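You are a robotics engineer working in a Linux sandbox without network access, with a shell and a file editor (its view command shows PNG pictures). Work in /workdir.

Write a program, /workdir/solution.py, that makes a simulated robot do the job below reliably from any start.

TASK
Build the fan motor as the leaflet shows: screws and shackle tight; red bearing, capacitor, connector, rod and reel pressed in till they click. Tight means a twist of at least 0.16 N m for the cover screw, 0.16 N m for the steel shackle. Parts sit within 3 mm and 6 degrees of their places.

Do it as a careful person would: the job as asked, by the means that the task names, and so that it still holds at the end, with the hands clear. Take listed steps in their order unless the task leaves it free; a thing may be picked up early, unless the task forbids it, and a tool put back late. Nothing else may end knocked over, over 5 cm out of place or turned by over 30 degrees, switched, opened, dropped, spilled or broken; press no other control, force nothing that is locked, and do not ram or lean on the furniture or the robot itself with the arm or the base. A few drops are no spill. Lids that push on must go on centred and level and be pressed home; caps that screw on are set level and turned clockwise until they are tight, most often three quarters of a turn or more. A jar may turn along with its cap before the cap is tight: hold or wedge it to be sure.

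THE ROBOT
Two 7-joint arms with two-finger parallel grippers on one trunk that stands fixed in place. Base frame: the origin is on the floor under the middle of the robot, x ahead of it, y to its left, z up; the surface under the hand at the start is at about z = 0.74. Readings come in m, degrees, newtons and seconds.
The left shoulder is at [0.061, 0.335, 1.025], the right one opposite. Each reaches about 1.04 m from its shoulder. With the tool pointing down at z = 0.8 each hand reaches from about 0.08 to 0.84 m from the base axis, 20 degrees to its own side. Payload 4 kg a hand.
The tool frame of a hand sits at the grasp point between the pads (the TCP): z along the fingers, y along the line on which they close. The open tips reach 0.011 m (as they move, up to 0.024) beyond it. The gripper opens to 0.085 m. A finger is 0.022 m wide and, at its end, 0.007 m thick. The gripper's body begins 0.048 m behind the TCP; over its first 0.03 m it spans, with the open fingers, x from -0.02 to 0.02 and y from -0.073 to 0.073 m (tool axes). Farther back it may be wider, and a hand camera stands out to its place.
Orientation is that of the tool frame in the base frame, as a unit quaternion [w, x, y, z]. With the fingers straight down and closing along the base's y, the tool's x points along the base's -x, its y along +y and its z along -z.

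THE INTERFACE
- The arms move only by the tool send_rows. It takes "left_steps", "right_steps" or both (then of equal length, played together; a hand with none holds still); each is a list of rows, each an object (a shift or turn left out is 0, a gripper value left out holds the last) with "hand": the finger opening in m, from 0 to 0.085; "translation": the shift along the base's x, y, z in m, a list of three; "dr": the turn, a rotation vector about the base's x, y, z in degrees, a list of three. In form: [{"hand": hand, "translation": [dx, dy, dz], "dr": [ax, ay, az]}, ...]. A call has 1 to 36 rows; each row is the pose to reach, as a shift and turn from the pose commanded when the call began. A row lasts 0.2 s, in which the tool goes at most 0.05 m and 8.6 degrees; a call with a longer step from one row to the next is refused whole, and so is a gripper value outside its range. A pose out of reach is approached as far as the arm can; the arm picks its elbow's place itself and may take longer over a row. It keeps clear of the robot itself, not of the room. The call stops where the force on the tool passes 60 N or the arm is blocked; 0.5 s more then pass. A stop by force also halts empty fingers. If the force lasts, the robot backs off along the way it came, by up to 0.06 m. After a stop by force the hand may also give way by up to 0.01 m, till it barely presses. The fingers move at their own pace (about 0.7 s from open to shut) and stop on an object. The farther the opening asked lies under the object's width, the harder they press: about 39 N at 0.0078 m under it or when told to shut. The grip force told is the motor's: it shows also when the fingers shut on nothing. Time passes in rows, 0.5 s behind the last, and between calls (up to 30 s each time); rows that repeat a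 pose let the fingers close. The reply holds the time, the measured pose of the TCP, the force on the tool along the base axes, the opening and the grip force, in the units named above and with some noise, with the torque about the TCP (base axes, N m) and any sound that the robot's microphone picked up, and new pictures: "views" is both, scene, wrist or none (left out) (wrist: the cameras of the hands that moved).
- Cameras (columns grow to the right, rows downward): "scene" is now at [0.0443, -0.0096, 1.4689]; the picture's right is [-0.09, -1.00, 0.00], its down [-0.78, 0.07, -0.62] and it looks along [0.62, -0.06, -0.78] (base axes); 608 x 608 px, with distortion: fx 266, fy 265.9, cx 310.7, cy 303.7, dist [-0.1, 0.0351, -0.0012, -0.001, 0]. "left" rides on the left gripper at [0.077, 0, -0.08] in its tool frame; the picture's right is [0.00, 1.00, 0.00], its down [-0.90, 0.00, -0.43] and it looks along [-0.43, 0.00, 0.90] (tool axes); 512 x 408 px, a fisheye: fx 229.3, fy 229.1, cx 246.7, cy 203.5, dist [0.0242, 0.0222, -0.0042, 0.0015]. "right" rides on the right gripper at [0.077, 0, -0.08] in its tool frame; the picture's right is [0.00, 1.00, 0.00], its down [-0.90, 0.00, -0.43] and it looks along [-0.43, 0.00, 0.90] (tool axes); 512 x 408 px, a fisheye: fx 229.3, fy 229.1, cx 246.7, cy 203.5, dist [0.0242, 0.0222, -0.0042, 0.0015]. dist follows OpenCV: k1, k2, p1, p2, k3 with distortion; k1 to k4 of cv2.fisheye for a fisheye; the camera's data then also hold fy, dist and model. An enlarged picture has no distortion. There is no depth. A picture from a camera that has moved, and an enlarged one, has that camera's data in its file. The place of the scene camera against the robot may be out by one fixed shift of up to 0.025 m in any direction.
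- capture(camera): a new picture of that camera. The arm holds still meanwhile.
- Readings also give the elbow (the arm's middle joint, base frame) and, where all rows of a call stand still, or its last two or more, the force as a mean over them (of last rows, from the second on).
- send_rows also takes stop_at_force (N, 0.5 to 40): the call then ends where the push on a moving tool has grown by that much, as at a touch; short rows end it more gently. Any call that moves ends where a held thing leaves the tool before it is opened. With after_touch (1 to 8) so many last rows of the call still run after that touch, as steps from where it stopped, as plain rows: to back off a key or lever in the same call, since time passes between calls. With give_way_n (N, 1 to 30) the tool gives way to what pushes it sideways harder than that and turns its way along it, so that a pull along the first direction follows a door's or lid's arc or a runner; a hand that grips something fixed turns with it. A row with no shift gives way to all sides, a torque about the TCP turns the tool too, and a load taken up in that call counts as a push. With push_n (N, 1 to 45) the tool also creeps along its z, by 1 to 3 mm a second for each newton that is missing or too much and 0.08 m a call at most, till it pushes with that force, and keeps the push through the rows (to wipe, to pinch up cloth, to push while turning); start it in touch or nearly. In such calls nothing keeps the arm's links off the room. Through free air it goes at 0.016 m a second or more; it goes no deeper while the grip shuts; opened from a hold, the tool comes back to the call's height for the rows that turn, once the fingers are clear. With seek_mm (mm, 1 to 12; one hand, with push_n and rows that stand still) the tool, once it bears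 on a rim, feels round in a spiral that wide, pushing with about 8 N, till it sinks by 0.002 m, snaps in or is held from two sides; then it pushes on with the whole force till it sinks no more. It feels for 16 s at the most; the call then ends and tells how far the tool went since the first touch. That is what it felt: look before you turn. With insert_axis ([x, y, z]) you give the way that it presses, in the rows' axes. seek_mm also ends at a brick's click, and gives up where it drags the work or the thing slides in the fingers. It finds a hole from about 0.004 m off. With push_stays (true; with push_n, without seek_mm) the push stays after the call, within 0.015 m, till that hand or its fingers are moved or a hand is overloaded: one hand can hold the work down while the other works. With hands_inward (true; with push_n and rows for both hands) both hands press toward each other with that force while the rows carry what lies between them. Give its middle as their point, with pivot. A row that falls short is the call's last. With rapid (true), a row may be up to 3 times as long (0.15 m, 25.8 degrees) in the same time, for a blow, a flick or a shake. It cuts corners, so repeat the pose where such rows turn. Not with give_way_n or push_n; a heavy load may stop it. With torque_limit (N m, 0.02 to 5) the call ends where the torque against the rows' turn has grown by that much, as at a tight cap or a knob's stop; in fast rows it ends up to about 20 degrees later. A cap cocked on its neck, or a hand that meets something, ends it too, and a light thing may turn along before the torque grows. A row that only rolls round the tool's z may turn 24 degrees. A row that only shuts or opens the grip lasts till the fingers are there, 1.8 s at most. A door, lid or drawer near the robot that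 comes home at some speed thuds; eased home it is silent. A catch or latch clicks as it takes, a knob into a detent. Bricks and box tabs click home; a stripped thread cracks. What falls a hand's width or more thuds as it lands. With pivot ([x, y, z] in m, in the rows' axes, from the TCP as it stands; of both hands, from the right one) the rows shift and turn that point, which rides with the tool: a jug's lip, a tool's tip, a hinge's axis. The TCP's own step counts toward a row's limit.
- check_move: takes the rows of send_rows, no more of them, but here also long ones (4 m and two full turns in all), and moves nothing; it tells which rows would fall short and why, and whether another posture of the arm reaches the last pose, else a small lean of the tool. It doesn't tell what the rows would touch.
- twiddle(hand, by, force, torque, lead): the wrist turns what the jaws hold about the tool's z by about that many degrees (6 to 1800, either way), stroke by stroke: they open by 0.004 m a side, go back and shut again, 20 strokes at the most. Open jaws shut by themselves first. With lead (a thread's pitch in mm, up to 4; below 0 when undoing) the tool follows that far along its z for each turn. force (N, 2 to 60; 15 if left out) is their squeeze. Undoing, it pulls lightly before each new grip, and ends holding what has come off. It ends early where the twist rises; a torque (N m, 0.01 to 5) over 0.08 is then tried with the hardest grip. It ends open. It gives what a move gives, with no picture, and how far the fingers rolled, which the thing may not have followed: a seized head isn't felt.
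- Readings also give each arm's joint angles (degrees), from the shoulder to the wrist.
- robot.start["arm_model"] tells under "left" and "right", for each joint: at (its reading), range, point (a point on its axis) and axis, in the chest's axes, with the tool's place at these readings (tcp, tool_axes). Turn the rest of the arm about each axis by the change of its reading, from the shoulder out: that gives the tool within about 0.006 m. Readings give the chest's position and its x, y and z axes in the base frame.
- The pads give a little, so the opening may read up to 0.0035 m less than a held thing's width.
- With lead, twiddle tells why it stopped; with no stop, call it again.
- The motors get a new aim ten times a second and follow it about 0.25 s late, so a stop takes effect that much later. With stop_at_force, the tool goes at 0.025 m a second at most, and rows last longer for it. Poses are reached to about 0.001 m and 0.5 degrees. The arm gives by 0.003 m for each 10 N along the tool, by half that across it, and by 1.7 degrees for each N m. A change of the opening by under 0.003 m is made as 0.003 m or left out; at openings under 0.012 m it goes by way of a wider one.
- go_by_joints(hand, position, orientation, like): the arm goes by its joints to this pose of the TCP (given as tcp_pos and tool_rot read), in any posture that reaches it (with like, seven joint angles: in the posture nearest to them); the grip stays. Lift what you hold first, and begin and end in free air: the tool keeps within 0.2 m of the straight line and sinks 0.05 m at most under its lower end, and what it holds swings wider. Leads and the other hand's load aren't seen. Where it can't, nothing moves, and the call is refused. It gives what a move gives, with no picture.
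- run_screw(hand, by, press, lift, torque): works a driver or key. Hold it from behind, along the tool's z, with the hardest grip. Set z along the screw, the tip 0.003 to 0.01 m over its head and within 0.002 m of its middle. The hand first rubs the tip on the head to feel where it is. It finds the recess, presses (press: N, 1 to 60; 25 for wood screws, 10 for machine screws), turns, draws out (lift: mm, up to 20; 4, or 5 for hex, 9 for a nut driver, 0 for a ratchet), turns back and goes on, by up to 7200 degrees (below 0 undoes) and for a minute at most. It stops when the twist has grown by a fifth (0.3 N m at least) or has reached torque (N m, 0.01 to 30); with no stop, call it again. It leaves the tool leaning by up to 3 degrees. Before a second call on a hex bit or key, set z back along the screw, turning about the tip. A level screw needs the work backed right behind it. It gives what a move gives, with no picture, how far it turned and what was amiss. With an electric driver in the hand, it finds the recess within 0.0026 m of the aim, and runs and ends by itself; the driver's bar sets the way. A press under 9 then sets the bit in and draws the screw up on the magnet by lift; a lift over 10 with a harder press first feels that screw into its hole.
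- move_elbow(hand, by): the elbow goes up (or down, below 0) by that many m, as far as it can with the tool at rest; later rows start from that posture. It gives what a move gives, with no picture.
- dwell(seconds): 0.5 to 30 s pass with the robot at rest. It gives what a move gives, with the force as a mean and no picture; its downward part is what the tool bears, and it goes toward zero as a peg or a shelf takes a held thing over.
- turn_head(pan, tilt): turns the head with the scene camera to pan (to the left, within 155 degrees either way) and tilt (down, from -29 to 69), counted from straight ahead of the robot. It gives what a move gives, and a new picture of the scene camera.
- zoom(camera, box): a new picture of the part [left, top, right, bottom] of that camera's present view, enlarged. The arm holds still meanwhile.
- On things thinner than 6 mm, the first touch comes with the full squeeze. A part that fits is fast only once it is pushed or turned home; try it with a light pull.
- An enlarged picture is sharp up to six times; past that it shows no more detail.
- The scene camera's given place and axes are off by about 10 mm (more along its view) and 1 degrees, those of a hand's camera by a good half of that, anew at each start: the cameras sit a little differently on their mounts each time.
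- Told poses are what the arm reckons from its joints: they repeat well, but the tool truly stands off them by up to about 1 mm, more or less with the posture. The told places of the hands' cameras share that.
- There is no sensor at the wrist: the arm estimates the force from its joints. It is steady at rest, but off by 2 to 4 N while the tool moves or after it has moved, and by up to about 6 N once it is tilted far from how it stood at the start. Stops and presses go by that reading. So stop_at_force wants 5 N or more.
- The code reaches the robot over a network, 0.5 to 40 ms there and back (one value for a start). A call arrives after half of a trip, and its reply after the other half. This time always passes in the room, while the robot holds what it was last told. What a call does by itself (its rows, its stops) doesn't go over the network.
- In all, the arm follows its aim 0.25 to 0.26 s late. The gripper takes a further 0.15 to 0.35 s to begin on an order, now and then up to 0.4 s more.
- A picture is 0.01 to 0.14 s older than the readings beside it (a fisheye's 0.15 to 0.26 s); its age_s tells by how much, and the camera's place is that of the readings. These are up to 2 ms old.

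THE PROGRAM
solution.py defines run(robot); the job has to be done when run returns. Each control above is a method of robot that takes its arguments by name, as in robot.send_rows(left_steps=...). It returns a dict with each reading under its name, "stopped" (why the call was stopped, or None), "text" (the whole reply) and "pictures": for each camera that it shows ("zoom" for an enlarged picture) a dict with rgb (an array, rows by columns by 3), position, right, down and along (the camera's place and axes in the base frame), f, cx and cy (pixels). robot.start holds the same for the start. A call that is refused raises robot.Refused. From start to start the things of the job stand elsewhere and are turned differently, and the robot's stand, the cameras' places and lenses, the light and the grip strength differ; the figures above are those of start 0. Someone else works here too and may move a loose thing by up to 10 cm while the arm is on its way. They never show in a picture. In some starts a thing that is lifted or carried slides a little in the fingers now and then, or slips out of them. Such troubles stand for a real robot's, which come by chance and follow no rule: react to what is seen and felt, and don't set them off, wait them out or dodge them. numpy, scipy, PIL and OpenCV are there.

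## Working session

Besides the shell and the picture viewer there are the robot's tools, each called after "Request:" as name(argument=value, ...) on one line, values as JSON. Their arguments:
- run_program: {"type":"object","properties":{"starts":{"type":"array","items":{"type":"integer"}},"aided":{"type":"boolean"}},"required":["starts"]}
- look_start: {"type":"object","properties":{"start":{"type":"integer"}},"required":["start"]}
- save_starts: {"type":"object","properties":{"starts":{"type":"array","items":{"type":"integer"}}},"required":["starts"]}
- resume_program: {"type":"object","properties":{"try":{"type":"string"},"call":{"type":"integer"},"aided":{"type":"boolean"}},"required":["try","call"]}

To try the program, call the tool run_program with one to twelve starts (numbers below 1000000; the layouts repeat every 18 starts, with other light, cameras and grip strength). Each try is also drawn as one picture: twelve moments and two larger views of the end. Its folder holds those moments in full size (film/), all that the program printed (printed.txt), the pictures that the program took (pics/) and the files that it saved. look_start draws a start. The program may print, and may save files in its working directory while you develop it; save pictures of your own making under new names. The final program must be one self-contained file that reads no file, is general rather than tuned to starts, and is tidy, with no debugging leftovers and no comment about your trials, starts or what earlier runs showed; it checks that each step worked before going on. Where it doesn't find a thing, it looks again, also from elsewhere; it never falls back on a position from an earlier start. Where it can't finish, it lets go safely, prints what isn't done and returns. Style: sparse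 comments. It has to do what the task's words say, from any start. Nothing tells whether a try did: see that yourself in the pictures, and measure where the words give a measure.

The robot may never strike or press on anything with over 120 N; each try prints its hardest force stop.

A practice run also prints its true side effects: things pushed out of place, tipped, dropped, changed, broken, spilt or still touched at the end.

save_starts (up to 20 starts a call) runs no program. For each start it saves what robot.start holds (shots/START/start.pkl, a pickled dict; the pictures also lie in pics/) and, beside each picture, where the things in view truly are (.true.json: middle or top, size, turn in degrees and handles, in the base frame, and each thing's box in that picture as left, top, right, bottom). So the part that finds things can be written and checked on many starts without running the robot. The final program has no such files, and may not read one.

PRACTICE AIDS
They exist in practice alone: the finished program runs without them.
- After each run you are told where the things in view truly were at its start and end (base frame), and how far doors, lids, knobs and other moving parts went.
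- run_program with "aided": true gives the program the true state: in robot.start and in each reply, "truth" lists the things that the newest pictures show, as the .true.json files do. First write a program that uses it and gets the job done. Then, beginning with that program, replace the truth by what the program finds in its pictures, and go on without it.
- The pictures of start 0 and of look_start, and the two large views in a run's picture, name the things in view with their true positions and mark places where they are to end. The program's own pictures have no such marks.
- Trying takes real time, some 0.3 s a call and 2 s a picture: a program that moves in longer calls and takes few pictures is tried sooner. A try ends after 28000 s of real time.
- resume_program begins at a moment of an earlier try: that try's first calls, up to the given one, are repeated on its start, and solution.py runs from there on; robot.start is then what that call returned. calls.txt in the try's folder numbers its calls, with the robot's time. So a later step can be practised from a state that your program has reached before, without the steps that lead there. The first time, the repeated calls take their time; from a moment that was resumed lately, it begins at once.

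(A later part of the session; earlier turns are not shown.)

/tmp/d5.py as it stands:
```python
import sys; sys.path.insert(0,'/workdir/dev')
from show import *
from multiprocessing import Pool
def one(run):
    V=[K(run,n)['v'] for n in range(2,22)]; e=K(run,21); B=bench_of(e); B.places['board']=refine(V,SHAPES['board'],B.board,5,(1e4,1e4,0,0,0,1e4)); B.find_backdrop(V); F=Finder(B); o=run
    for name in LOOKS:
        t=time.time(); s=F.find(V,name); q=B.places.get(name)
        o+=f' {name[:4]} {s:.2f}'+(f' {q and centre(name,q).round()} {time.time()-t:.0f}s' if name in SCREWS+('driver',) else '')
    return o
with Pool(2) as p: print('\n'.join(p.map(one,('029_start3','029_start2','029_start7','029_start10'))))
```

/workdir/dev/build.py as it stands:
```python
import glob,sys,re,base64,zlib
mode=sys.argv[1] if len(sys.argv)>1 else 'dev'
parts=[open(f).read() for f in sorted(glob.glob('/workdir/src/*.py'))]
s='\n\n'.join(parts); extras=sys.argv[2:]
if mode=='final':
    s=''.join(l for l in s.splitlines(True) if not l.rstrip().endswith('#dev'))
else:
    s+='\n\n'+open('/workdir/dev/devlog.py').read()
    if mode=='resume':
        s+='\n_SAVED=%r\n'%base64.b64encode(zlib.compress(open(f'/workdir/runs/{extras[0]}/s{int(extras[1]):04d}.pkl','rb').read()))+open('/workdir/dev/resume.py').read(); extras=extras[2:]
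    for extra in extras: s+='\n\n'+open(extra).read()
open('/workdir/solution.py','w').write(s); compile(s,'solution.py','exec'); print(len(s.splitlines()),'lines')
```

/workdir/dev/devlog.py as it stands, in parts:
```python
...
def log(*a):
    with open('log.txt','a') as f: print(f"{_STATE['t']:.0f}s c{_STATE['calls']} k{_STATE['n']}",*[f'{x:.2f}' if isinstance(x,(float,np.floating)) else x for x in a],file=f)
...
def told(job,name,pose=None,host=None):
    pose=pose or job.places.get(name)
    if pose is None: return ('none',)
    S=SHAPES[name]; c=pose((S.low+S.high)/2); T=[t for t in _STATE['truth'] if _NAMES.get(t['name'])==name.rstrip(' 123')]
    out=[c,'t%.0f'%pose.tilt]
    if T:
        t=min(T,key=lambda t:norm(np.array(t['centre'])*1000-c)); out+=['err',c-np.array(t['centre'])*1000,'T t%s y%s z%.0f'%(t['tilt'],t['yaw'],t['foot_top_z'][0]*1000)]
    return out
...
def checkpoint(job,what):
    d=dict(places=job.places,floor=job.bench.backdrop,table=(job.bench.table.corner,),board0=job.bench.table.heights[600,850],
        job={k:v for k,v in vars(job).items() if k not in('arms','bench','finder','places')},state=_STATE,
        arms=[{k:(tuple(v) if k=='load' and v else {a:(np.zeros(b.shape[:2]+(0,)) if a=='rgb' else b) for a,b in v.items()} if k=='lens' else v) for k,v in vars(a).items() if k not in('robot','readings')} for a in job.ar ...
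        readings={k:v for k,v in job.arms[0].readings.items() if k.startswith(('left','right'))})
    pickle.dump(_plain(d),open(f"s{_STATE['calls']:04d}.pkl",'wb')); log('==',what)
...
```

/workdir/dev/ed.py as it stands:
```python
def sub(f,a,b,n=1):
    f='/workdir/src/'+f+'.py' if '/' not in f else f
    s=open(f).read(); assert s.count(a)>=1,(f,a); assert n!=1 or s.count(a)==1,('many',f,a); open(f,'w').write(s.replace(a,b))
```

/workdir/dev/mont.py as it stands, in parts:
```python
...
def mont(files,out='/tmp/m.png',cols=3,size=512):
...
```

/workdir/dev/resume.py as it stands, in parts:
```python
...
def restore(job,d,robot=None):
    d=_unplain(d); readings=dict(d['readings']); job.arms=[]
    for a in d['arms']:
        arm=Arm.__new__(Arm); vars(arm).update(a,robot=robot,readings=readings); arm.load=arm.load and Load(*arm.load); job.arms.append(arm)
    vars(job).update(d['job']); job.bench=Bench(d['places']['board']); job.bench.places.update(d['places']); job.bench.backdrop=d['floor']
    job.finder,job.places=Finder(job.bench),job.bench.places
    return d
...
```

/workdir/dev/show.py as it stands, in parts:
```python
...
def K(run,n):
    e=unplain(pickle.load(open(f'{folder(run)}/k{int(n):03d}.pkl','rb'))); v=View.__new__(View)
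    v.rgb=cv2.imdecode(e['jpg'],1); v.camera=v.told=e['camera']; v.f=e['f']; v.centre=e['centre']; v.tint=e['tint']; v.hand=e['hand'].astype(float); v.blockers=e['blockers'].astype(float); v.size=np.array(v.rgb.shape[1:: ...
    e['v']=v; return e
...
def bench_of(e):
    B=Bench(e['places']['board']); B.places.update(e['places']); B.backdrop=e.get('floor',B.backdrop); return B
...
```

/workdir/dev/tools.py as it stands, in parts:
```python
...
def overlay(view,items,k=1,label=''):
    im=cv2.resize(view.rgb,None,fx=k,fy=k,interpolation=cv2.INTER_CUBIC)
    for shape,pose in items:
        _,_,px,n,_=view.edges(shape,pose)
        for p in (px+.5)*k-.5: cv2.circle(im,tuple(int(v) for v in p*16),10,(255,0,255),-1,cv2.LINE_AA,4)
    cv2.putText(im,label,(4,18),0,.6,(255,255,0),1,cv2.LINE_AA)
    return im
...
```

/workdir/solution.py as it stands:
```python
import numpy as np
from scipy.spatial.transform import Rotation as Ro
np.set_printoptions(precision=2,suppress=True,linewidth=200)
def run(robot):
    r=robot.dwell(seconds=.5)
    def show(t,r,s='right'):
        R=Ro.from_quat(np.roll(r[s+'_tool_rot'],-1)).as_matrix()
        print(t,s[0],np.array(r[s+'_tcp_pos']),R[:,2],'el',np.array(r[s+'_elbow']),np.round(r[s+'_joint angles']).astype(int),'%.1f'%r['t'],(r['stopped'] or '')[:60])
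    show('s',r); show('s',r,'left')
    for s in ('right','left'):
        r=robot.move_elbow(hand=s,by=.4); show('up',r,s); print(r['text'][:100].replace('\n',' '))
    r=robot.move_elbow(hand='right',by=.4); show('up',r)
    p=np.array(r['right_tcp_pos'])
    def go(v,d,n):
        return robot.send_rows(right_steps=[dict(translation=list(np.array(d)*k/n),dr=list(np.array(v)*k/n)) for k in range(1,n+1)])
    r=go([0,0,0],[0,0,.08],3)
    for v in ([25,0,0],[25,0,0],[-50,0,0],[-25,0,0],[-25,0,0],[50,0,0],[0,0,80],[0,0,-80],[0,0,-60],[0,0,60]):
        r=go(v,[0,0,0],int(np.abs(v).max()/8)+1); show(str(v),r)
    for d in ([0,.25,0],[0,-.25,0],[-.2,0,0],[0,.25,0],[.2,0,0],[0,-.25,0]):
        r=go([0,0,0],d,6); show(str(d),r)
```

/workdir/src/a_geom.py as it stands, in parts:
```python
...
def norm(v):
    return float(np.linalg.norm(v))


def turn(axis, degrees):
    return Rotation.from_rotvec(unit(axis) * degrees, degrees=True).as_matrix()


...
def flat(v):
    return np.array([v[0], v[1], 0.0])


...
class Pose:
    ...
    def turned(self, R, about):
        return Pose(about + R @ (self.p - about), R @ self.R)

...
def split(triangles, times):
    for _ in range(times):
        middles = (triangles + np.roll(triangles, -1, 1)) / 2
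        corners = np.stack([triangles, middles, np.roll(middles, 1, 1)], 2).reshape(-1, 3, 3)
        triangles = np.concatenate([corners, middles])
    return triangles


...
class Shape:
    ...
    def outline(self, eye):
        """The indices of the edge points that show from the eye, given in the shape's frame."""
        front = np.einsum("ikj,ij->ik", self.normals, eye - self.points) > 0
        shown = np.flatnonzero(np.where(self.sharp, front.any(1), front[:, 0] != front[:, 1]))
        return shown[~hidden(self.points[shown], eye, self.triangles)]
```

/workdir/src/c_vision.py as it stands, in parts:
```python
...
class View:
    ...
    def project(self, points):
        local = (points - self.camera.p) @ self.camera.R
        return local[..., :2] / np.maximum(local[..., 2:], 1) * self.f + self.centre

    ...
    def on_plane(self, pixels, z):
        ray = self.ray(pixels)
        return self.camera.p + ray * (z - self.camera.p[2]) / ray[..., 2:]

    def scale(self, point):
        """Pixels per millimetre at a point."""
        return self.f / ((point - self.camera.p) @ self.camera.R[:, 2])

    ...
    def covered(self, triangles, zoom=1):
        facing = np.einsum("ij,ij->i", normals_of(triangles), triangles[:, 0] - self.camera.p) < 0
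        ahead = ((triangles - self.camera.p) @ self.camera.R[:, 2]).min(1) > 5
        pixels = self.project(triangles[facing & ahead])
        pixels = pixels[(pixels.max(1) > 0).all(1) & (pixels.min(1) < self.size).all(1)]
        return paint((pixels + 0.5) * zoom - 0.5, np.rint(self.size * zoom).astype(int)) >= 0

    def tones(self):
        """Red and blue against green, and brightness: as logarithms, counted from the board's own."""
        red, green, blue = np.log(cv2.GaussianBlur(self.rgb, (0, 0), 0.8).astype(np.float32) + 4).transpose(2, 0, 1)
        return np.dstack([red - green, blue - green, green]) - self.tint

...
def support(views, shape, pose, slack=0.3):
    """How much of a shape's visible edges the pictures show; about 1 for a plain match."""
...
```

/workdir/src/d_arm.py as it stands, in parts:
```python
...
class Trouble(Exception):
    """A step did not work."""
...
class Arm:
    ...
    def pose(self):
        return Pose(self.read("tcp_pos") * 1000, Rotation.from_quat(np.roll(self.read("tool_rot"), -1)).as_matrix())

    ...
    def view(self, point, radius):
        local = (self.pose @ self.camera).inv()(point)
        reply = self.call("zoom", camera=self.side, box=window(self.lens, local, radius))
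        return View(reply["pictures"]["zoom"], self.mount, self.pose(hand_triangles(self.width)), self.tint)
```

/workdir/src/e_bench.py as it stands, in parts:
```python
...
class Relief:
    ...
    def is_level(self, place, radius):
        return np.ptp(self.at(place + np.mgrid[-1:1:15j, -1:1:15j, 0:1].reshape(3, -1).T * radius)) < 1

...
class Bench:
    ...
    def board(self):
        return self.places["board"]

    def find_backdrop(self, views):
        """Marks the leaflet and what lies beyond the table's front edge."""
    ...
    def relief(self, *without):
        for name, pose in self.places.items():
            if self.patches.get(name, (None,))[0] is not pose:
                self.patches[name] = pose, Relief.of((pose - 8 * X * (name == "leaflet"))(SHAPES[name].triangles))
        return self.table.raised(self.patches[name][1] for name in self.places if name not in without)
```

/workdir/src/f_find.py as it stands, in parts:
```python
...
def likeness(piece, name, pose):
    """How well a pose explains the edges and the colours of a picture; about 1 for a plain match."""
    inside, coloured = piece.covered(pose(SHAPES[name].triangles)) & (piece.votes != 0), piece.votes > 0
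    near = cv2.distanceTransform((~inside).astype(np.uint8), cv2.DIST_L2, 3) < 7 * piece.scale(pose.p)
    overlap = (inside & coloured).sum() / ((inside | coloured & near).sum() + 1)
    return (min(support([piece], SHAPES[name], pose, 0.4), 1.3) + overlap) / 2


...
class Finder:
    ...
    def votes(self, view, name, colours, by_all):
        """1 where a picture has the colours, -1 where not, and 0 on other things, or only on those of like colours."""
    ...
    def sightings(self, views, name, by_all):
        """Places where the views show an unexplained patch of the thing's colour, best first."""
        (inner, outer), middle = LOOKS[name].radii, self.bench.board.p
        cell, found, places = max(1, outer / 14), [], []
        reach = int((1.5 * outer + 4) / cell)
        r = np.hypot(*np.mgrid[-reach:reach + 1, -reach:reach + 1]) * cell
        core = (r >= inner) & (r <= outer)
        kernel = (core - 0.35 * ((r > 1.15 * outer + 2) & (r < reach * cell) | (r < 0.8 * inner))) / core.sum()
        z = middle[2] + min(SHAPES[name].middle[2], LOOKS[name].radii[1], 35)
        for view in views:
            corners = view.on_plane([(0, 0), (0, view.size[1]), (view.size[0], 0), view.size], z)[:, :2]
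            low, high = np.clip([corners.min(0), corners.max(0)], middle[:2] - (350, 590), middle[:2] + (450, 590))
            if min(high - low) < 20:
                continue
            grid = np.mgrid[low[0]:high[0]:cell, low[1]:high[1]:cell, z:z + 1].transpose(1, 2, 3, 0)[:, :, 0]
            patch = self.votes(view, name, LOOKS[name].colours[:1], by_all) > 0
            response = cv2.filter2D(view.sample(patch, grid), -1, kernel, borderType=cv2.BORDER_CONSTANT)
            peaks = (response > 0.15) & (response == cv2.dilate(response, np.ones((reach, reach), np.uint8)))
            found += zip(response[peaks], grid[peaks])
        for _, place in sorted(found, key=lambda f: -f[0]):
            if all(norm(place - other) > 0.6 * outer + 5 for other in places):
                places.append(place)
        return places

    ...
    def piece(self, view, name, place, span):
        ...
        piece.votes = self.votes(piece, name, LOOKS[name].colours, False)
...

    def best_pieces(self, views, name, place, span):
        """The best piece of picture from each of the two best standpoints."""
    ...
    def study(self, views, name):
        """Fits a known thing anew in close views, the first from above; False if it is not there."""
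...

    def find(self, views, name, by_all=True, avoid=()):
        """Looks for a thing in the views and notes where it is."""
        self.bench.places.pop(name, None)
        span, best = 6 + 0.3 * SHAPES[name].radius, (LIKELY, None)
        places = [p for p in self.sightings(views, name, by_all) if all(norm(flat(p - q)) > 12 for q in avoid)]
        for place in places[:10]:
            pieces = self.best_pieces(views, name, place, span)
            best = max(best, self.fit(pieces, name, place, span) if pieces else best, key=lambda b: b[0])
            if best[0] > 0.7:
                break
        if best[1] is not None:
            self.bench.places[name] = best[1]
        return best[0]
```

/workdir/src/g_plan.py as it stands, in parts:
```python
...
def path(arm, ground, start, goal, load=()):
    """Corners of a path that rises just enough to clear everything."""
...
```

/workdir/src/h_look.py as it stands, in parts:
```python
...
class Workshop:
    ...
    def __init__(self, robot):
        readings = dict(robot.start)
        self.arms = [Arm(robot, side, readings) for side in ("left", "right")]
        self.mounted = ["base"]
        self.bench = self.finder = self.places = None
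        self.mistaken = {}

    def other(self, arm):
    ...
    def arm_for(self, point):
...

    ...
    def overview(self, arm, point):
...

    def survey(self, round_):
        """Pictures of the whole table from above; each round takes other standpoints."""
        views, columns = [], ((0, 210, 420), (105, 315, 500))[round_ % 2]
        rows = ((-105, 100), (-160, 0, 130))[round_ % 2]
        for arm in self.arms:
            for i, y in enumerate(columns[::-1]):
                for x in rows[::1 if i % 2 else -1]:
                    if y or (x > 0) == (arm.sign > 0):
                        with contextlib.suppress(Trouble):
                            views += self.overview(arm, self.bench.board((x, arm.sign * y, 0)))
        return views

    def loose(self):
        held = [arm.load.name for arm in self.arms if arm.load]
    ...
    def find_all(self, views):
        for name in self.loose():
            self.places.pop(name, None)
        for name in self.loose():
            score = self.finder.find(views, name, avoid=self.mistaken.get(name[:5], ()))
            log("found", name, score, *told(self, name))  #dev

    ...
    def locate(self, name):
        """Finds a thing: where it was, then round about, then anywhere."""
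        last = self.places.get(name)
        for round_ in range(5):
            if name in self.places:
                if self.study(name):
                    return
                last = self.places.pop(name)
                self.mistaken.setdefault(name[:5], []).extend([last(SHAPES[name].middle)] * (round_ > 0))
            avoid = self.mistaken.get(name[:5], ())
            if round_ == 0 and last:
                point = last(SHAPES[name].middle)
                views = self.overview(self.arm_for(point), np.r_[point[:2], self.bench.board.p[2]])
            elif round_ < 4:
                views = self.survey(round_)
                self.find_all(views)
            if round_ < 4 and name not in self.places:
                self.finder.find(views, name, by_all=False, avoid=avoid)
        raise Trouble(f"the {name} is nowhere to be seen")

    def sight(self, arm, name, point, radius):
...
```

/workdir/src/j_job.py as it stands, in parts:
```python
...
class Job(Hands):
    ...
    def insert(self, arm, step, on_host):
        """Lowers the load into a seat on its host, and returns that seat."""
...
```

```bash
cd /workdir; python3 - <<'E'
import sys; sys.path.insert(0,'dev')
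from ed import sub
sub('f_find','''        explained, backdrop = (cv2.dilate(view.covered(triangles).astype(np.uint8), np.ones((size, size), np.uint8)) > 0
                               for triangles, size in ((np.concatenate([view.hand, *others]), 5), (self.bench.backdrop, 3)))
        return (2 * (view.mask(*colours) & ~backdrop).astype(np.float32) - 1) * ~explained
''','''        explained = cv2.dilate(view.covered(np.concatenate([view.hand, *others])).astype(np.uint8), np.ones((5, 5), np.uint8))
        floor, leaflet = map(view.covered, self.bench.backdrop)
        mask = view.mask(*colours) & ~leaflet & ~(floor & view.mask("grey", "cream"))
        return (2 * mask.astype(np.float32) - 1) * (explained == 0)
''')
sub('e_bench','''split(np.concatenate([self.board(floor.triangles), self.places["leaflet"](tent.triangles)]), 4)''','''[split(self.board(floor.triangles), 4), split(self.places["leaflet"](tent.triangles), 3)]''')
sub('e_bench','self.backdrop = NO_TRIANGLES','self.backdrop = None')
sub('e_bench',"        edge = -165 - ","        edge = -164 - ")
sub('f_find','''    inside, coloured = piece.covered(pose(SHAPES[name].triangles)) & (piece.votes != 0), piece.votes > 0
''','''    outline = piece.covered(pose(SHAPES[name].triangles))
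    inside, coloured = outline & (piece.votes != 0), piece.votes > 0
''')
sub('f_find','''((inside | coloured & near).sum() + 1)''','''max((inside | coloured & near).sum(), 0.7 * outline.sum(), 1)''')
sub('f_find',"places[:10]","places[:14]")
E
cat > /tmp/d6.py <<'E'
import sys; sys.path.insert(0,'/workdir/dev')
from show import *
ims=[]
for run,items in (('029_start3',[('driver',(336,-365,765))]),('029_start7',[('screw 1',(296,-360,743)),('connector',(297,-80,753))])):
    V=[K(run,n)['v'] for n in range(2,22)]; e=K(run,22); B=bench_of(e); B.find_backdrop(V); F=Finder(B)
    for n in SCREWS: B.places.pop(n,None)
    for name,c in items:
        c=np.array(c,float); B.places.pop(name,None); S=SHAPES[name]; span=6+.3*S.radius
        sg=F.sightings(V,name,True); rank=[(i,p) for i,p in enumerate(sg) if norm(flat(p-c))<span]; c=rank[0][1]
        P=F.best_pieces(V,name,c,span); s,q=F.fit(P,name,c,span)
        print(run,name,rank,len(sg),'%.2f'%s,q.p,q.tilt,[('%.2f %.2f %.1f'%(likeness(p,name,q),support([p],S,q,.4),p.scale(c))) for p in P])
        for p in P[:1]: ims+=[cv2.resize(p.rgb,None,fx=400/max(p.size),fy=400/max(p.size),interpolation=cv2.INTER_CUBIC),overlay(p,[(S,q)],400/max(p.size)),((p.votes[...,None]+1)*127*np.ones(3)).astype(np.uint8)]
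mont(ims,cols=3,size=330)
E
OMP_NUM_THREADS=1 python3 /tmp/d6.py
```

```text
029_start3 driver [(0, array([ 336.08, -353.89,  765.19]))] 4 0.38 [ 329.25 -466.81  760.19] 87.0426307549705 ['0.39 0.10 1.7', '0.36 0.13 0.7']
029_start7 screw 1 [(22, array([ 301.9 , -363.82,  758.24]))] 122 0.23 [ 291.47 -352.94  743.55] 79.56420638931415 ['0.26 0.10 1.5', '0.17 0.05 0.8']Traceback (most recent call last):
  File "/tmp/d6.py", line 9, in <module>
    sg=F.sightings(V,name,True); rank=[(i,p) for i,p in enumerate(sg) if norm(flat(p-c))<span]; c=rank[0][1]
                                                                                                  ~~~~^^^
IndexError: list index out of range
```

View /tmp/m.png

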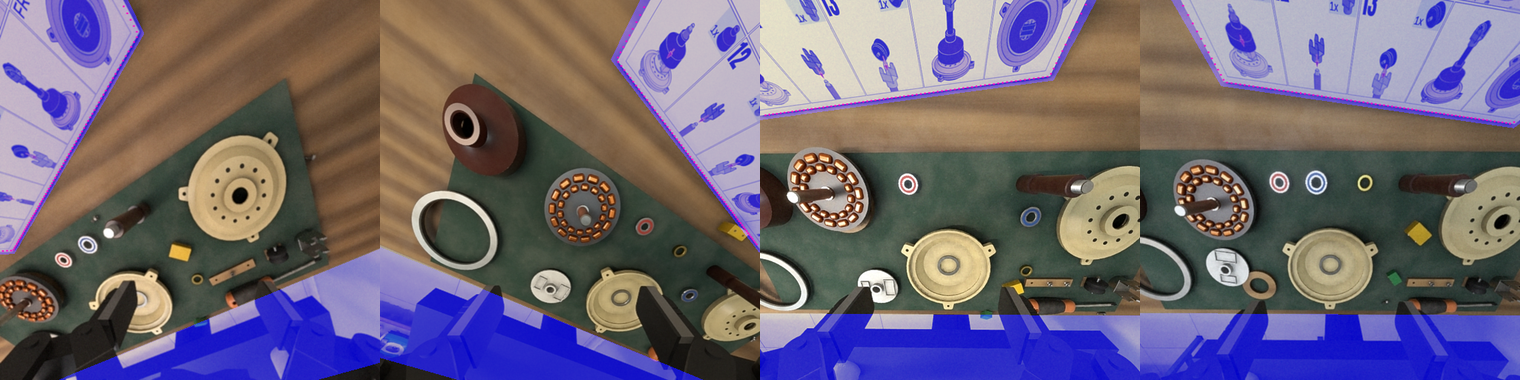

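```bash
cd /workdir; python3 - <<'E'
import sys; sys.path.insert(0,'dev')
from ed import sub
sub('f_find','''        level = ground.is_level(place, shape.radius + 3)
        for face, span in LOOKS[name].faces:
            for yaw in range(0, span, 12):
                if level and yaw:
                    poses.append(poses[-1].turned(turn(Z, 12), poses[-1](shape.middle)))
''','''        level, step = ground.is_level(place, shape.radius + 3), 5 if shape.radius > 100 else 12
        for face, span in LOOKS[name].faces:
            for yaw in range(0, span, step):
                if level and yaw:
                    poses.append(poses[-1].turned(turn(Z, step), poses[-1](shape.middle)))
''')
E
sed -i 's/c=rank\[0\]\[1\]/c=rank[0][1] if rank else c/' /tmp/d6.py; OMP_NUM_THREADS=1 python3 /tmp/d6.py
```

```text
029_start3 driver [(0, array([ 336.08, -353.89,  765.19]))] 4 0.51 [ 336.96 -466.37  760.11] 87.00631421786746 ['0.53 0.19 1.7', '0.42 0.14 0.7']
029_start7 screw 1 [(22, array([ 301.9 , -363.82,  758.24]))] 122 0.23 [ 291.47 -352.94  743.55] 79.56420638931415 ['0.26 0.10 1.5', '0.17 0.05 0.8']
029_start7 connector [] 1 0.62 [295.26 -87.79 754.23] 90.03501939506732 ['0.62 0.37 1.5', '0.50 0.27 1.4']
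```

View /tmp/m.png

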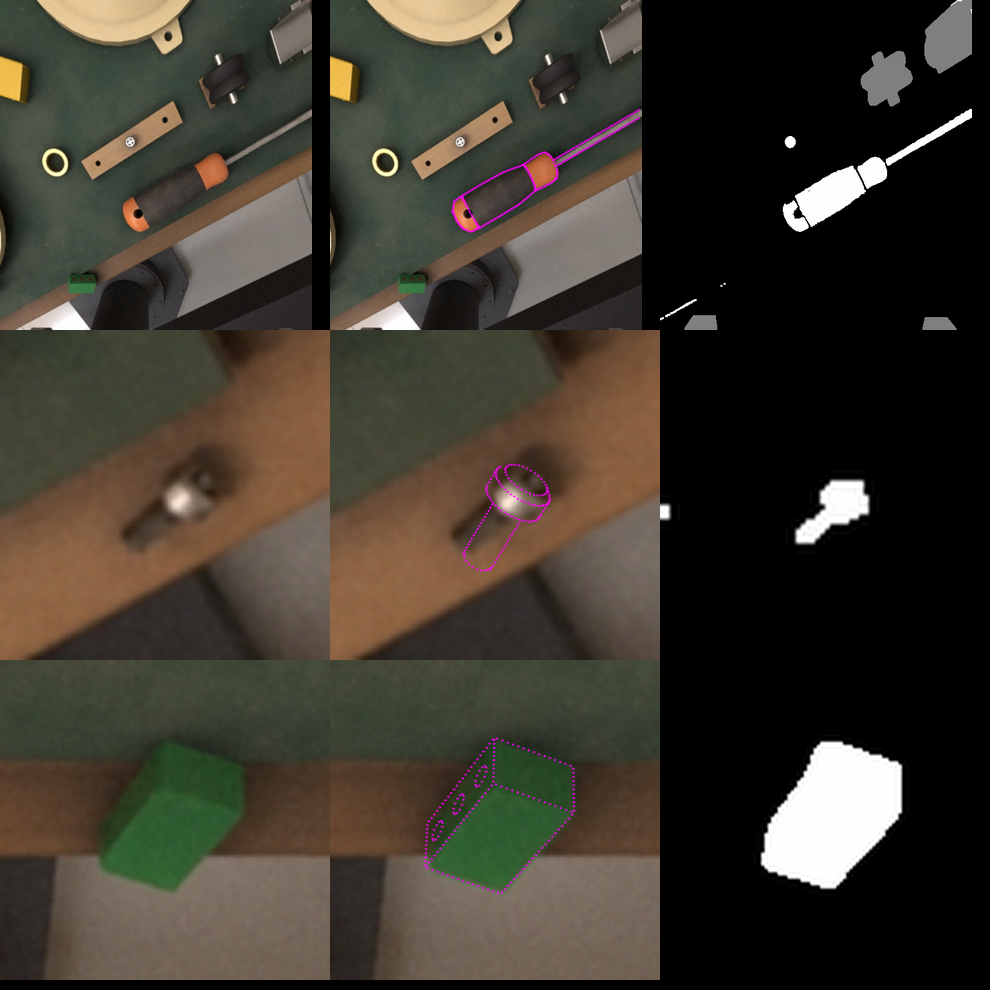

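```bash
cd /workdir; python3 - <<'E'
import sys; sys.path.insert(0,'dev')
from ed import sub
sub('f_find','''            patch = self.votes(view, name, LOOKS[name].colours[:1], by_all) > 0
''','''            shine = 1 + 2 * np.clip(view.tones()[..., 2], 0, 1)
            patch = shine * (self.votes(view, name, LOOKS[name].colours[:1], by_all) > 0)
''')
sub('f_find','''            found += zip(response[peaks], grid[peaks])
''','''            for strength, place in zip(response[peaks], grid[peaks]):
                lower = view.on_plane(view.project(place), z - 12)
                found.append((strength, lower if ground.at(lower) < middle[2] - 6 else place))
''')
sub('f_find','''        cell, found, places = max(1, outer / 14), [], []
''','''        cell, ground, found, places = max(1, outer / 14), self.bench.relief(name), [], []
''')
sub('f_find','''    def find(self, views, name, by_all=True, avoid=()):
        """Looks for a thing in the views and notes where it is."""
        self.bench.places.pop(name, None)
        span, best = 6 + 0.3 * SHAPES[name].radius, (LIKELY, None)
        places = [p for p in self.sightings(views, name, by_all) if all(norm(flat(p - q)) > 12 for q in avoid)]
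''','''    def find(self, views, name, least=LIKELY, by_all=True, avoid=()):
        """Looks for a thing in the views and notes where it is."""
        self.bench.places.pop(name, None)
        span, best = 6 + 0.3 * SHAPES[name].radius, (least, None)
        places = [p for p in self.sightings(views, name, by_all) if all(norm(flat(p - q)) > span + 4 for q in avoid)]
''')
sub('h_look','''        last = self.places.get(name)
        for round_ in range(5):
            if name in self.places:
                if self.study(name):
                    return
                last = self.places.pop(name)
                self.mistaken.setdefault(name[:5], []).extend([last(SHAPES[name].middle)] * (round_ > 0))
            avoid = self.mistaken.get(name[:5], ())
            if round_ == 0 and last:
                point = last(SHAPES[name].middle)
                views = self.overview(self.arm_for(point), np.r_[point[:2], self.bench.board.p[2]])
            elif round_ < 4:
                views = self.survey(round_)
                self.find_all(views)
            if round_ < 4 and name not in self.places:
                self.finder.find(views, name, by_all=False, avoid=avoid)
        raise Trouble(f"the {name} is nowhere to be seen")
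''','''        if name in self.places and self.study(name):
            return
        last, middle = self.places.pop(name, None), SHAPES[name].middle
        for round_ in range(4):
            views, mistaken = self.views, []
            if round_:
                views = self.survey(round_)
                self.find_all(views)
            elif last:
                point = np.r_[last(middle)[:2], self.bench.board.p[2]]
                views = self.overview(self.arm_for(point), point) + views
            for least, by_all in ((LIKELY, True), (LIKELY, False), (0.18, True), (0.18, True), (0.18, False)):
                score = self.finder.find(views, name, least, by_all, mistaken)
                log("sought", name, round_, least, by_all, score, *told(self, name))  #dev
                if name in self.places:
                    if self.study(name):
                        return
                    mistaken.append(self.places.pop(name)(middle))
        raise Trouble(f"the {name} is nowhere to be seen")
''')
sub('h_look',"self.finder.find(views, name, avoid=self.mistaken.get(name[:5], ()))","self.finder.find(views, name)")
sub('h_look',"        self.mistaken = {}\n","        self.views = []\n")
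sub('h_look','''                            views += self.overview(arm, self.bench.board((x, arm.sign * y, 0)))
        return views
''','''                            views += self.overview(arm, self.bench.board((x, arm.sign * y, 0)))
        self.views = views
        return views
''')
sub('/workdir/dev/devlog.py',"('arms','bench','finder','places')","('arms','bench','finder','places','views')")
sub('/workdir/dev/resume.py',"    job.finder,job.places=","    job.views=[]; job.finder,job.places=")
E
OMP_NUM_THREADS=1 python3 /tmp/d5.py;  OMP_NUM_THREADS=1 python3 /tmp/d6.py
```

```text
029_start3 cove 1.01 stat 0.61 cano 0.71 ring 1.01 brac 0.96 rod 0.60 driv 0.52 [ 337. -365.  765.] 7s capa 0.77 conn 0.59 red  0.84 blue 0.95 spac 0.68 reel 0.66 shac 0.78 scre 0.67 [ 394. -300.  761.] 7s scre 0.47 [ 615. -129.  757.] 7s scre 0.42 [ 517. -490.  745.] 7s
029_start2 cove 1.04 stat 0.58 cano 0.83 ring 0.89 brac 0.98 rod 0.56 driv 0.52 [ 337. -214.  764.] 9s capa 0.76 conn 0.58 red  0.83 blue 1.00 spac 0.93 reel 0.65 shac 0.76 scre 0.46 [ 417. -172.  755.] 6s scre 0.40 [313.  48. 755.] 6s scre 0.51 [ 495. -321.  755.] 6s
029_start7 cove 0.98 stat 0.63 cano 0.80 ring 0.96 brac 1.05 rod 0.59 driv 0.51 [ 339. -264.  765.] 8s capa 0.54 conn 0.60 red  0.94 blue 0.99 spac 0.65 reel 0.67 shac 0.76 scre 0.68 [ 396. -199.  761.] 7s scre 0.62 [ 396. -235.  761.] 7s scre 0.36 None 7s
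029_start10 cove 1.04 stat 0.64 cano 0.80 ring 0.93 brac 1.06 rod 0.57 driv 0.50 [ 387. -215.  766.] 7s capa 0.77 conn 0.51 red  0.92 blue 0.93 spac 1.00 reel 0.66 shac 0.79 scre 0.67 [ 444. -150.  761.] 8s scre 0.66 [ 443. -185.  761.] 8s scre 0.47 [388. -64. 757.] 8s
029_start3 driver [(0, array([ 329.08, -346.68,  765.19])), (3, array([ 337.08, -361.4 ,  765.19]))] 5 0.51 [ 336.96 -466.37  760.11] 87.00631426996128 ['0.53 0.19 1.7', '0.42 0.14 0.7']
029_start7 screw 1 [(14, array([ 298.65, -361.5 ,  746.24])), (19, array([ 297.33, -353.  ,  746.24]))] 141 0.25 [ 295.3  -352.68  743.49] 79.68680668961504 ['0.30 0.18 1.4', '0.15 0.04 0.8']
029_start7 connector [(0, array([298.56, -76.47, 750.43]))] 1 0.56 [295.68 -88.08 753.82] 87.28848410388672 ['0.57 0.28 1.4', '0.49 0.25 1.3']
```

```bash
cd /workdir; python3 - <<'E'
import sys; sys.path.insert(0,'dev')
from ed import sub
sub('h_look','''        for round_ in range(4):
            views, mistaken = self.views, []
            if round_:
                views = self.survey(round_)
                self.find_all(views)
            elif last:
                point = np.r_[last(middle)[:2], self.bench.board.p[2]]
                views = self.overview(self.arm_for(point), point) + views
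            for least, by_all in ((LIKELY, True), (LIKELY, False), (0.18, True), (0.18, True), (0.18, False)):
''','''        for round_ in range(last is None, 4):
            if round_:
                views = self.survey(round_)
                self.find_all(views)
            else:
                point = np.r_[last(middle)[:2], self.bench.board.p[2]]
                views = self.overview(self.arm_for(point), point)
            mistaken = []
            for least, by_all in ((LIKELY, True), (LIKELY, False), (0.18, True), (0.18, True), (0.18, False)):
''')
sub('h_look',"        self.views = []\n","")
sub('h_look',"        self.views = views\n","")
E
python3 dev/build.py
```

```text
2087 lines
```

Request:
run_program(starts=[3,2,7,10], aided=true)

```text
start 3: the program ran to its end; ended at 915 s after 666 calls; force stops 0; side effects: none; picture: runs/031_start3/film.png
truly, at the start (base frame, m): rotor ring middle [0.404, 0.21, 0.759], turned -90.0 degrees; copper stator middle [0.554, 0.09, 0.802], turned -90.0 degrees; brass spacer middle [0.414, -0.231, 0.756], turned -7.0 degrees; blue bearing middle [0.584, -0.09, 0.757], turned -90.0 degrees; top motor cover middle [0.522, -0.365, 0.769], turned -90.0 degrees; white bracket middle [0.384, 0.06, 0.763], turned -90.0 degrees; brown canopy middle [0.567, 0.315, 0.789], turned 169.0 degrees; red bearing middle [0.584, -0.025, 0.757], turned -90.0 degrees; yellow capacitor middle [0.487, -0.233, 0.76], turned 24.0 degrees; green connector middle [0.299, -0.178, 0.754], turned -180.0 degrees; short down rod middle [0.584, -0.215, 0.821], turned -90.0 degrees; steel shackle middle [0.394, -0.445, 0.777], turned -90.0 degrees; rubber reel middle [0.394, -0.39, 0.769], turned -90.0 degrees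; cross screwdriver middle [0.337, -0.365, 0.767], turned -90.0 degrees; lower motor cover middle [0.427, -0.09, 0.766], turned -90.0 degrees; fan job board middle [0.469, -0.09, 0.754], turned -90.0 degrees
truly, at the end (base frame, m): rotor ring middle [0.434, -0.089, 0.781], turned -90.0 degrees; copper stator middle [0.435, -0.088, 0.805], turned -90.0 degrees; brass spacer middle [0.435, -0.088, 0.796], turned -17.0 degrees; blue bearing middle [0.434, -0.088, 0.805], turned -89.0 degrees; top motor cover middle [0.426, -0.088, 0.798], turned -89.0 degrees; white bracket middle [0.384, 0.06, 0.763], turned -90.0 degrees; brown canopy middle [0.567, 0.315, 0.789], turned 169.0 degrees; red bearing middle [0.434, -0.089, 0.761], turned -86.0 degrees; cover screw middle [0.476, -0.161, 0.786], turned 48.0 degrees; yellow capacitor middle [0.487, -0.233, 0.76], turned -175.0 degrees; green connector middle [0.299, -0.178, 0.753], turned 180.0 degrees; short down rod middle [0.584, -0.215, 0.821], turned -90.0 degrees; steel shackle middle [0.394, -0.445, 0.777], turned -90.0 degrees; rubber reel middle [0.394, -0.39, 0.769], turned -90.0 degrees; cross screwdriver middle [0.337, -0.365, 0.767], turned -90.0 degrees
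fitting the red bearing: the left arm stopped: stopped in row 4 (left hand): the held thing left the tool; the commanded pose is now the measured one
fitting the ring: the fingers met something on the way to the ring
fitting the screw 3: the fingers are in the way of the screw 3
fitting the screw 3: the screw 3 does not sit in its place
fitting the screw 3: the screw 3 does not sit in its place
fitting the screw 3: no grasp takes the screw 3 to its place
fitting the screw 3: the fingers did not close on the screw 3
fitting the screw 3: no grasp takes the screw 3 to its place
fitting the screw 3: no grasp takes the screw 3 to its place
fitting the screw 3: no grasp takes the screw 3 to its place
Giving up: fitting the screw 3 did not succeed. Not fitted: screw 3, bracket, connector, capacitor, rod, canopy, shackle, reel. Not tight: screw 1, screw 2, screw 3.

start 2: the program ran to its end; ended at 516 s after 389 calls; force stops 0; side effects: none; picture: runs/031_start2/film.png
truly, at the start (base frame, m): rotor ring middle [0.402, 0.412, 0.759], turned -92.0 degrees; copper stator middle [0.554, 0.24, 0.802], turned -90.0 degrees; brass spacer middle [0.581, 0.033, 0.756], turned 170.0 degrees; blue bearing middle [0.516, -0.062, 0.757], turned -59.0 degrees; top motor cover middle [0.522, -0.215, 0.769], turned -90.0 degrees; white bracket middle [0.384, 0.21, 0.763], turned -90.0 degrees; brown canopy middle [0.571, 0.406, 0.791], turned 26.0 degrees; red bearing middle [0.584, 0.125, 0.757], turned -90.0 degrees; cover screw middle [0.316, 0.048, 0.756], turned 126.0 degrees; cover screw middle [0.418, -0.174, 0.756], turned 77.0 degrees; cover screw middle [0.496, -0.323, 0.756], turned -144.0 degrees; yellow capacitor middle [0.659, -0.025,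 0.753], turned 4.0 degrees; green connector middle [0.386, -0.092, 0.758], turned 78.0 degrees; short down rod middle [0.584, -0.065, 0.821], turned -90.0 degrees; steel shackle middle [0.394, -0.295, 0.777], turned -90.0 degrees; rubber reel middle [0.394, -0.24, 0.769], turned -90.0 degrees
truly, at the end (base frame, m): rotor ring middle [0.435, 0.059, 0.781], turned -92.0 degrees; copper stator middle [0.434, 0.059, 0.805], turned -88.0 degrees; brass spacer middle [0.434, 0.06, 0.796], turned 173.0 degrees; blue bearing middle [0.435, 0.059, 0.805], turned -58.0 degrees; top motor cover middle [0.428, 0.059, 0.798], turned -85.0 degrees; white bracket middle [0.384, 0.21, 0.763], turned -90.0 degrees; brown canopy middle [0.571, 0.406, 0.791], turned 26.0 degrees; red bearing middle [0.434, 0.06, 0.761], turned -92.0 degrees; cover screw middle [0.316, 0.047, 0.755], turned 174.0 degrees; cover screw middle [0.418, -0.173, 0.755], turned 125.0 degrees; cover screw middle [0.497, -0.323, 0.755], turned -95.0 degrees; yellow capacitor middle [0.659, -0.025, 0.753], turned 4.0 degrees; green connector middle [0.386, -0.092, 0.758], turned 101.0 degrees; short down rod middle [0.584, -0.065, 0.821], turned -90.0 degrees; steel shackle middle [0.394, -0.295, 0.777], turned -90.0 degrees; rubber reel middle [0.394, -0.24, 0.769], turned -90.0 degrees
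fitting the stator: the left arm stopped: stopped in row 4 (left hand): the held thing left the tool; the commanded pose is now the measured one
fitting the screw 1: no grasp takes the screw 1 to its place
fitting the screw 1: no grasp takes the screw 1 to its place
fitting the screw 1: no grasp takes the screw 1 to its place
fitting the screw 1: no grasp takes the screw 1 to its place
fitting the screw 1: no grasp takes the screw 1 to its place
fitting the screw 1: no grasp takes the screw 1 to its place
fitting the screw 1: no grasp takes the screw 1 to its place
fitting the screw 1: no grasp takes the screw 1 to its place
fitting the screw 1: no grasp takes the screw 1 to its place
Giving up: fitting the screw 1 did not succeed. Not fitted: screw 1, screw 2, screw 3, bracket, connector, capacitor, rod, canopy, shackle, reel. Not tight: screw 1, screw 2, screw 3.

start 7: the program ran to its end; ended at 624 s after 487 calls; force stops 0; side effects: none; picture: runs/031_start7/film.png
truly, at the start (base frame, m): rotor ring middle [0.392, 0.387, 0.759], turned -5.0 degrees; copper stator middle [0.573, 0.193, 0.802], turned 167.0 degrees; brass spacer middle [0.422, -0.148, 0.756], turned -164.0 degrees; blue bearing middle [0.531, -0.133, 0.757], turned 17.0 degrees; top motor cover middle [0.522, -0.265, 0.769], turned -90.0 degrees; white bracket middle [0.384, 0.16, 0.763], turned -90.0 degrees; brown canopy middle [0.564, 0.335, 0.791], turned -90.0 degrees; red bearing middle [0.584, 0.075, 0.757], turned -90.0 degrees; cover screw middle [0.296, -0.36, 0.743], turned 157.0 degrees; cover screw middle [0.394, -0.2, 0.76], turned -90.0 degrees; cover screw middle [0.394, -0.235, 0.76], turned -90.0 degrees; yellow capacitor middle [0.38, -0.127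, 0.76], turned 25.0 degrees; green connector middle [0.297, -0.08, 0.753], turned 163.0 degrees; short down rod middle [0.584, -0.115, 0.821], turned -90.0 degrees; steel shackle middle [0.394, -0.345, 0.777], turned -90.0 degrees; rubber reel middle [0.394, -0.29, 0.769], turned -90.0 degrees
truly, at the end (base frame, m): rotor ring middle [0.435, 0.009, 0.781], turned -34.0 degrees; copper stator middle [0.435, 0.009, 0.805], turned 164.0 degrees; brass spacer middle [0.435, 0.01, 0.796], turned -158.0 degrees; blue bearing middle [0.434, 0.009, 0.805], turned 1.0 degrees; top motor cover middle [0.427, 0.01, 0.798], turned -90.0 degrees; white bracket middle [0.384, 0.16, 0.763], turned -90.0 degrees; brown canopy middle [0.564, 0.335, 0.791], turned -90.0 degrees; red bearing middle [0.434, 0.009, 0.761], turned -87.0 degrees; cover screw middle [0.296, -0.36, 0.743], turned 157.0 degrees; cover screw middle [0.349, 0.009, 0.786], turned -94.0 degrees; cover screw middle [0.476, 0.083, 0.786], turned -75.0 degrees; yellow capacitor middle [0.38, -0.127, 0.76], turned -175.0 degrees; green connector middle [0.297, -0.08, 0.753], turned 164.0 degrees; short down rod middle [0.584, -0.115, 0.821], turned -90.0 degrees; steel shackle middle [0.394, -0.345, 0.777], turned -90.0 degrees; rubber reel middle [0.394, -0.29, 0.769], turned -90.0 degrees
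fitting the screw 3: no grasp takes the screw 3 to its place
fitting the screw 3: no grasp takes the screw 3 to its place
fitting the screw 3: no grasp takes the screw 3 to its place
fitting the screw 3: no grasp takes the screw 3 to its place
fitting the screw 3: no grasp takes the screw 3 to its place
fitting the screw 3: no grasp takes the screw 3 to its place
fitting the screw 3: no grasp takes the screw 3 to its place
fitting the screw 3: no grasp takes the screw 3 to its place
fitting the screw 3: no grasp takes the screw 3 to its place
Giving up: fitting the screw 3 did not succeed. Not fitted: screw 3, bracket, connector, capacitor, rod, canopy, shackle, reel. Not tight: screw 1, screw 2, screw 3.

start 10: the program ran to its end; ended at 807 s after 573 calls; force stops 0; side effects: none; picture: runs/031_start10/film.png
truly, at the start (base frame, m): rotor ring middle [0.47, 0.417, 0.759], turned -179.0 degrees; copper stator middle [0.604, 0.24, 0.802], turned -90.0 degrees; brass spacer middle [0.634, 0.005, 0.756], turned -90.0 degrees; blue bearing middle [0.634, 0.083, 0.757], turned -27.0 degrees; top motor cover middle [0.572, -0.215, 0.769], turned -90.0 degrees; white bracket middle [0.477, 0.265, 0.762], turned -7.0 degrees; brown canopy middle [0.613, 0.429, 0.791], turned 178.0 degrees; red bearing middle [0.634, 0.142, 0.757], turned -44.0 degrees; cover screw middle [0.388, -0.064, 0.756], turned 127.0 degrees; cover screw middle [0.444, -0.15, 0.76], turned -90.0 degrees; cover screw middle [0.444, -0.185, 0.76], turned -90.0 degrees; yellow capacitor middle [0.552, -0.098, 0.76], turned 24.0 degrees; green connector middle [0.456, -0.072, 0.758], turned -38.0 degrees; short down rod middle [0.634, -0.065, 0.821], turned -90.0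 degrees; steel shackle middle [0.444, -0.295, 0.777], turned -90.0 degrees; rubber reel middle [0.444, -0.24, 0.769], turned -90.0 degrees
truly, at the end (base frame, m): rotor ring middle [0.484, 0.059, 0.781], turned -177.0 degrees; copper stator middle [0.485, 0.06, 0.805], turned -93.0 degrees; brass spacer middle [0.485, 0.06, 0.796], turned -46.0 degrees; blue bearing middle [0.485, 0.06, 0.805], turned -22.0 degrees; top motor cover middle [0.478, 0.057, 0.798], turned -81.0 degrees; white bracket middle [0.477, 0.265, 0.762], turned -7.0 degrees; brown canopy middle [0.613, 0.429, 0.791], turned 178.0 degrees; red bearing middle [0.484, 0.06, 0.761], turned -43.0 degrees; cover screw middle [0.516, 0.139, 0.781], turned -109.0 degrees; cover screw middle [0.402, 0.045, 0.781], turned -107.0 degrees; cover screw middle [0.562, 0.004, 0.755], turned -46.0 degrees; yellow capacitor middle [0.552, -0.098, 0.76], turned -175.0 degrees; green connector middle [0.456, -0.072, 0.758], turned -63.0 degrees; short down rod middle [0.634, -0.065, 0.821], turned -90.0 degrees; steel shackle middle [0.444, -0.295, 0.777], turned -90.0 degrees; rubber reel middle [0.444, -0.24, 0.769], turned -90.0 degrees
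fitting the red bearing: the left arm stopped: stopped in row 3 (left hand): the held thing left the tool; the commanded pose is now the measured one
fitting the screw 3: the screw 3 does not sit in its place
fitting the screw 3: the screw 3 does not sit in its place
fitting the screw 3: the screw 3 does not sit in its place
fitting the screw 3: no grasp takes the screw 3 to its place
fitting the screw 3: no grasp takes the screw 3 to its place
fitting the screw 3: no grasp takes the screw 3 to its place
fitting the screw 3: no grasp takes the screw 3 to its place
fitting the screw 3: no grasp takes the screw 3 to its place
Giving up: fitting the screw 3 did not succeed. Not fitted: screw 3, bracket, connector, capacitor, rod, canopy, shackle, reel. Not tight: screw 1, screw 2, screw 3.
```

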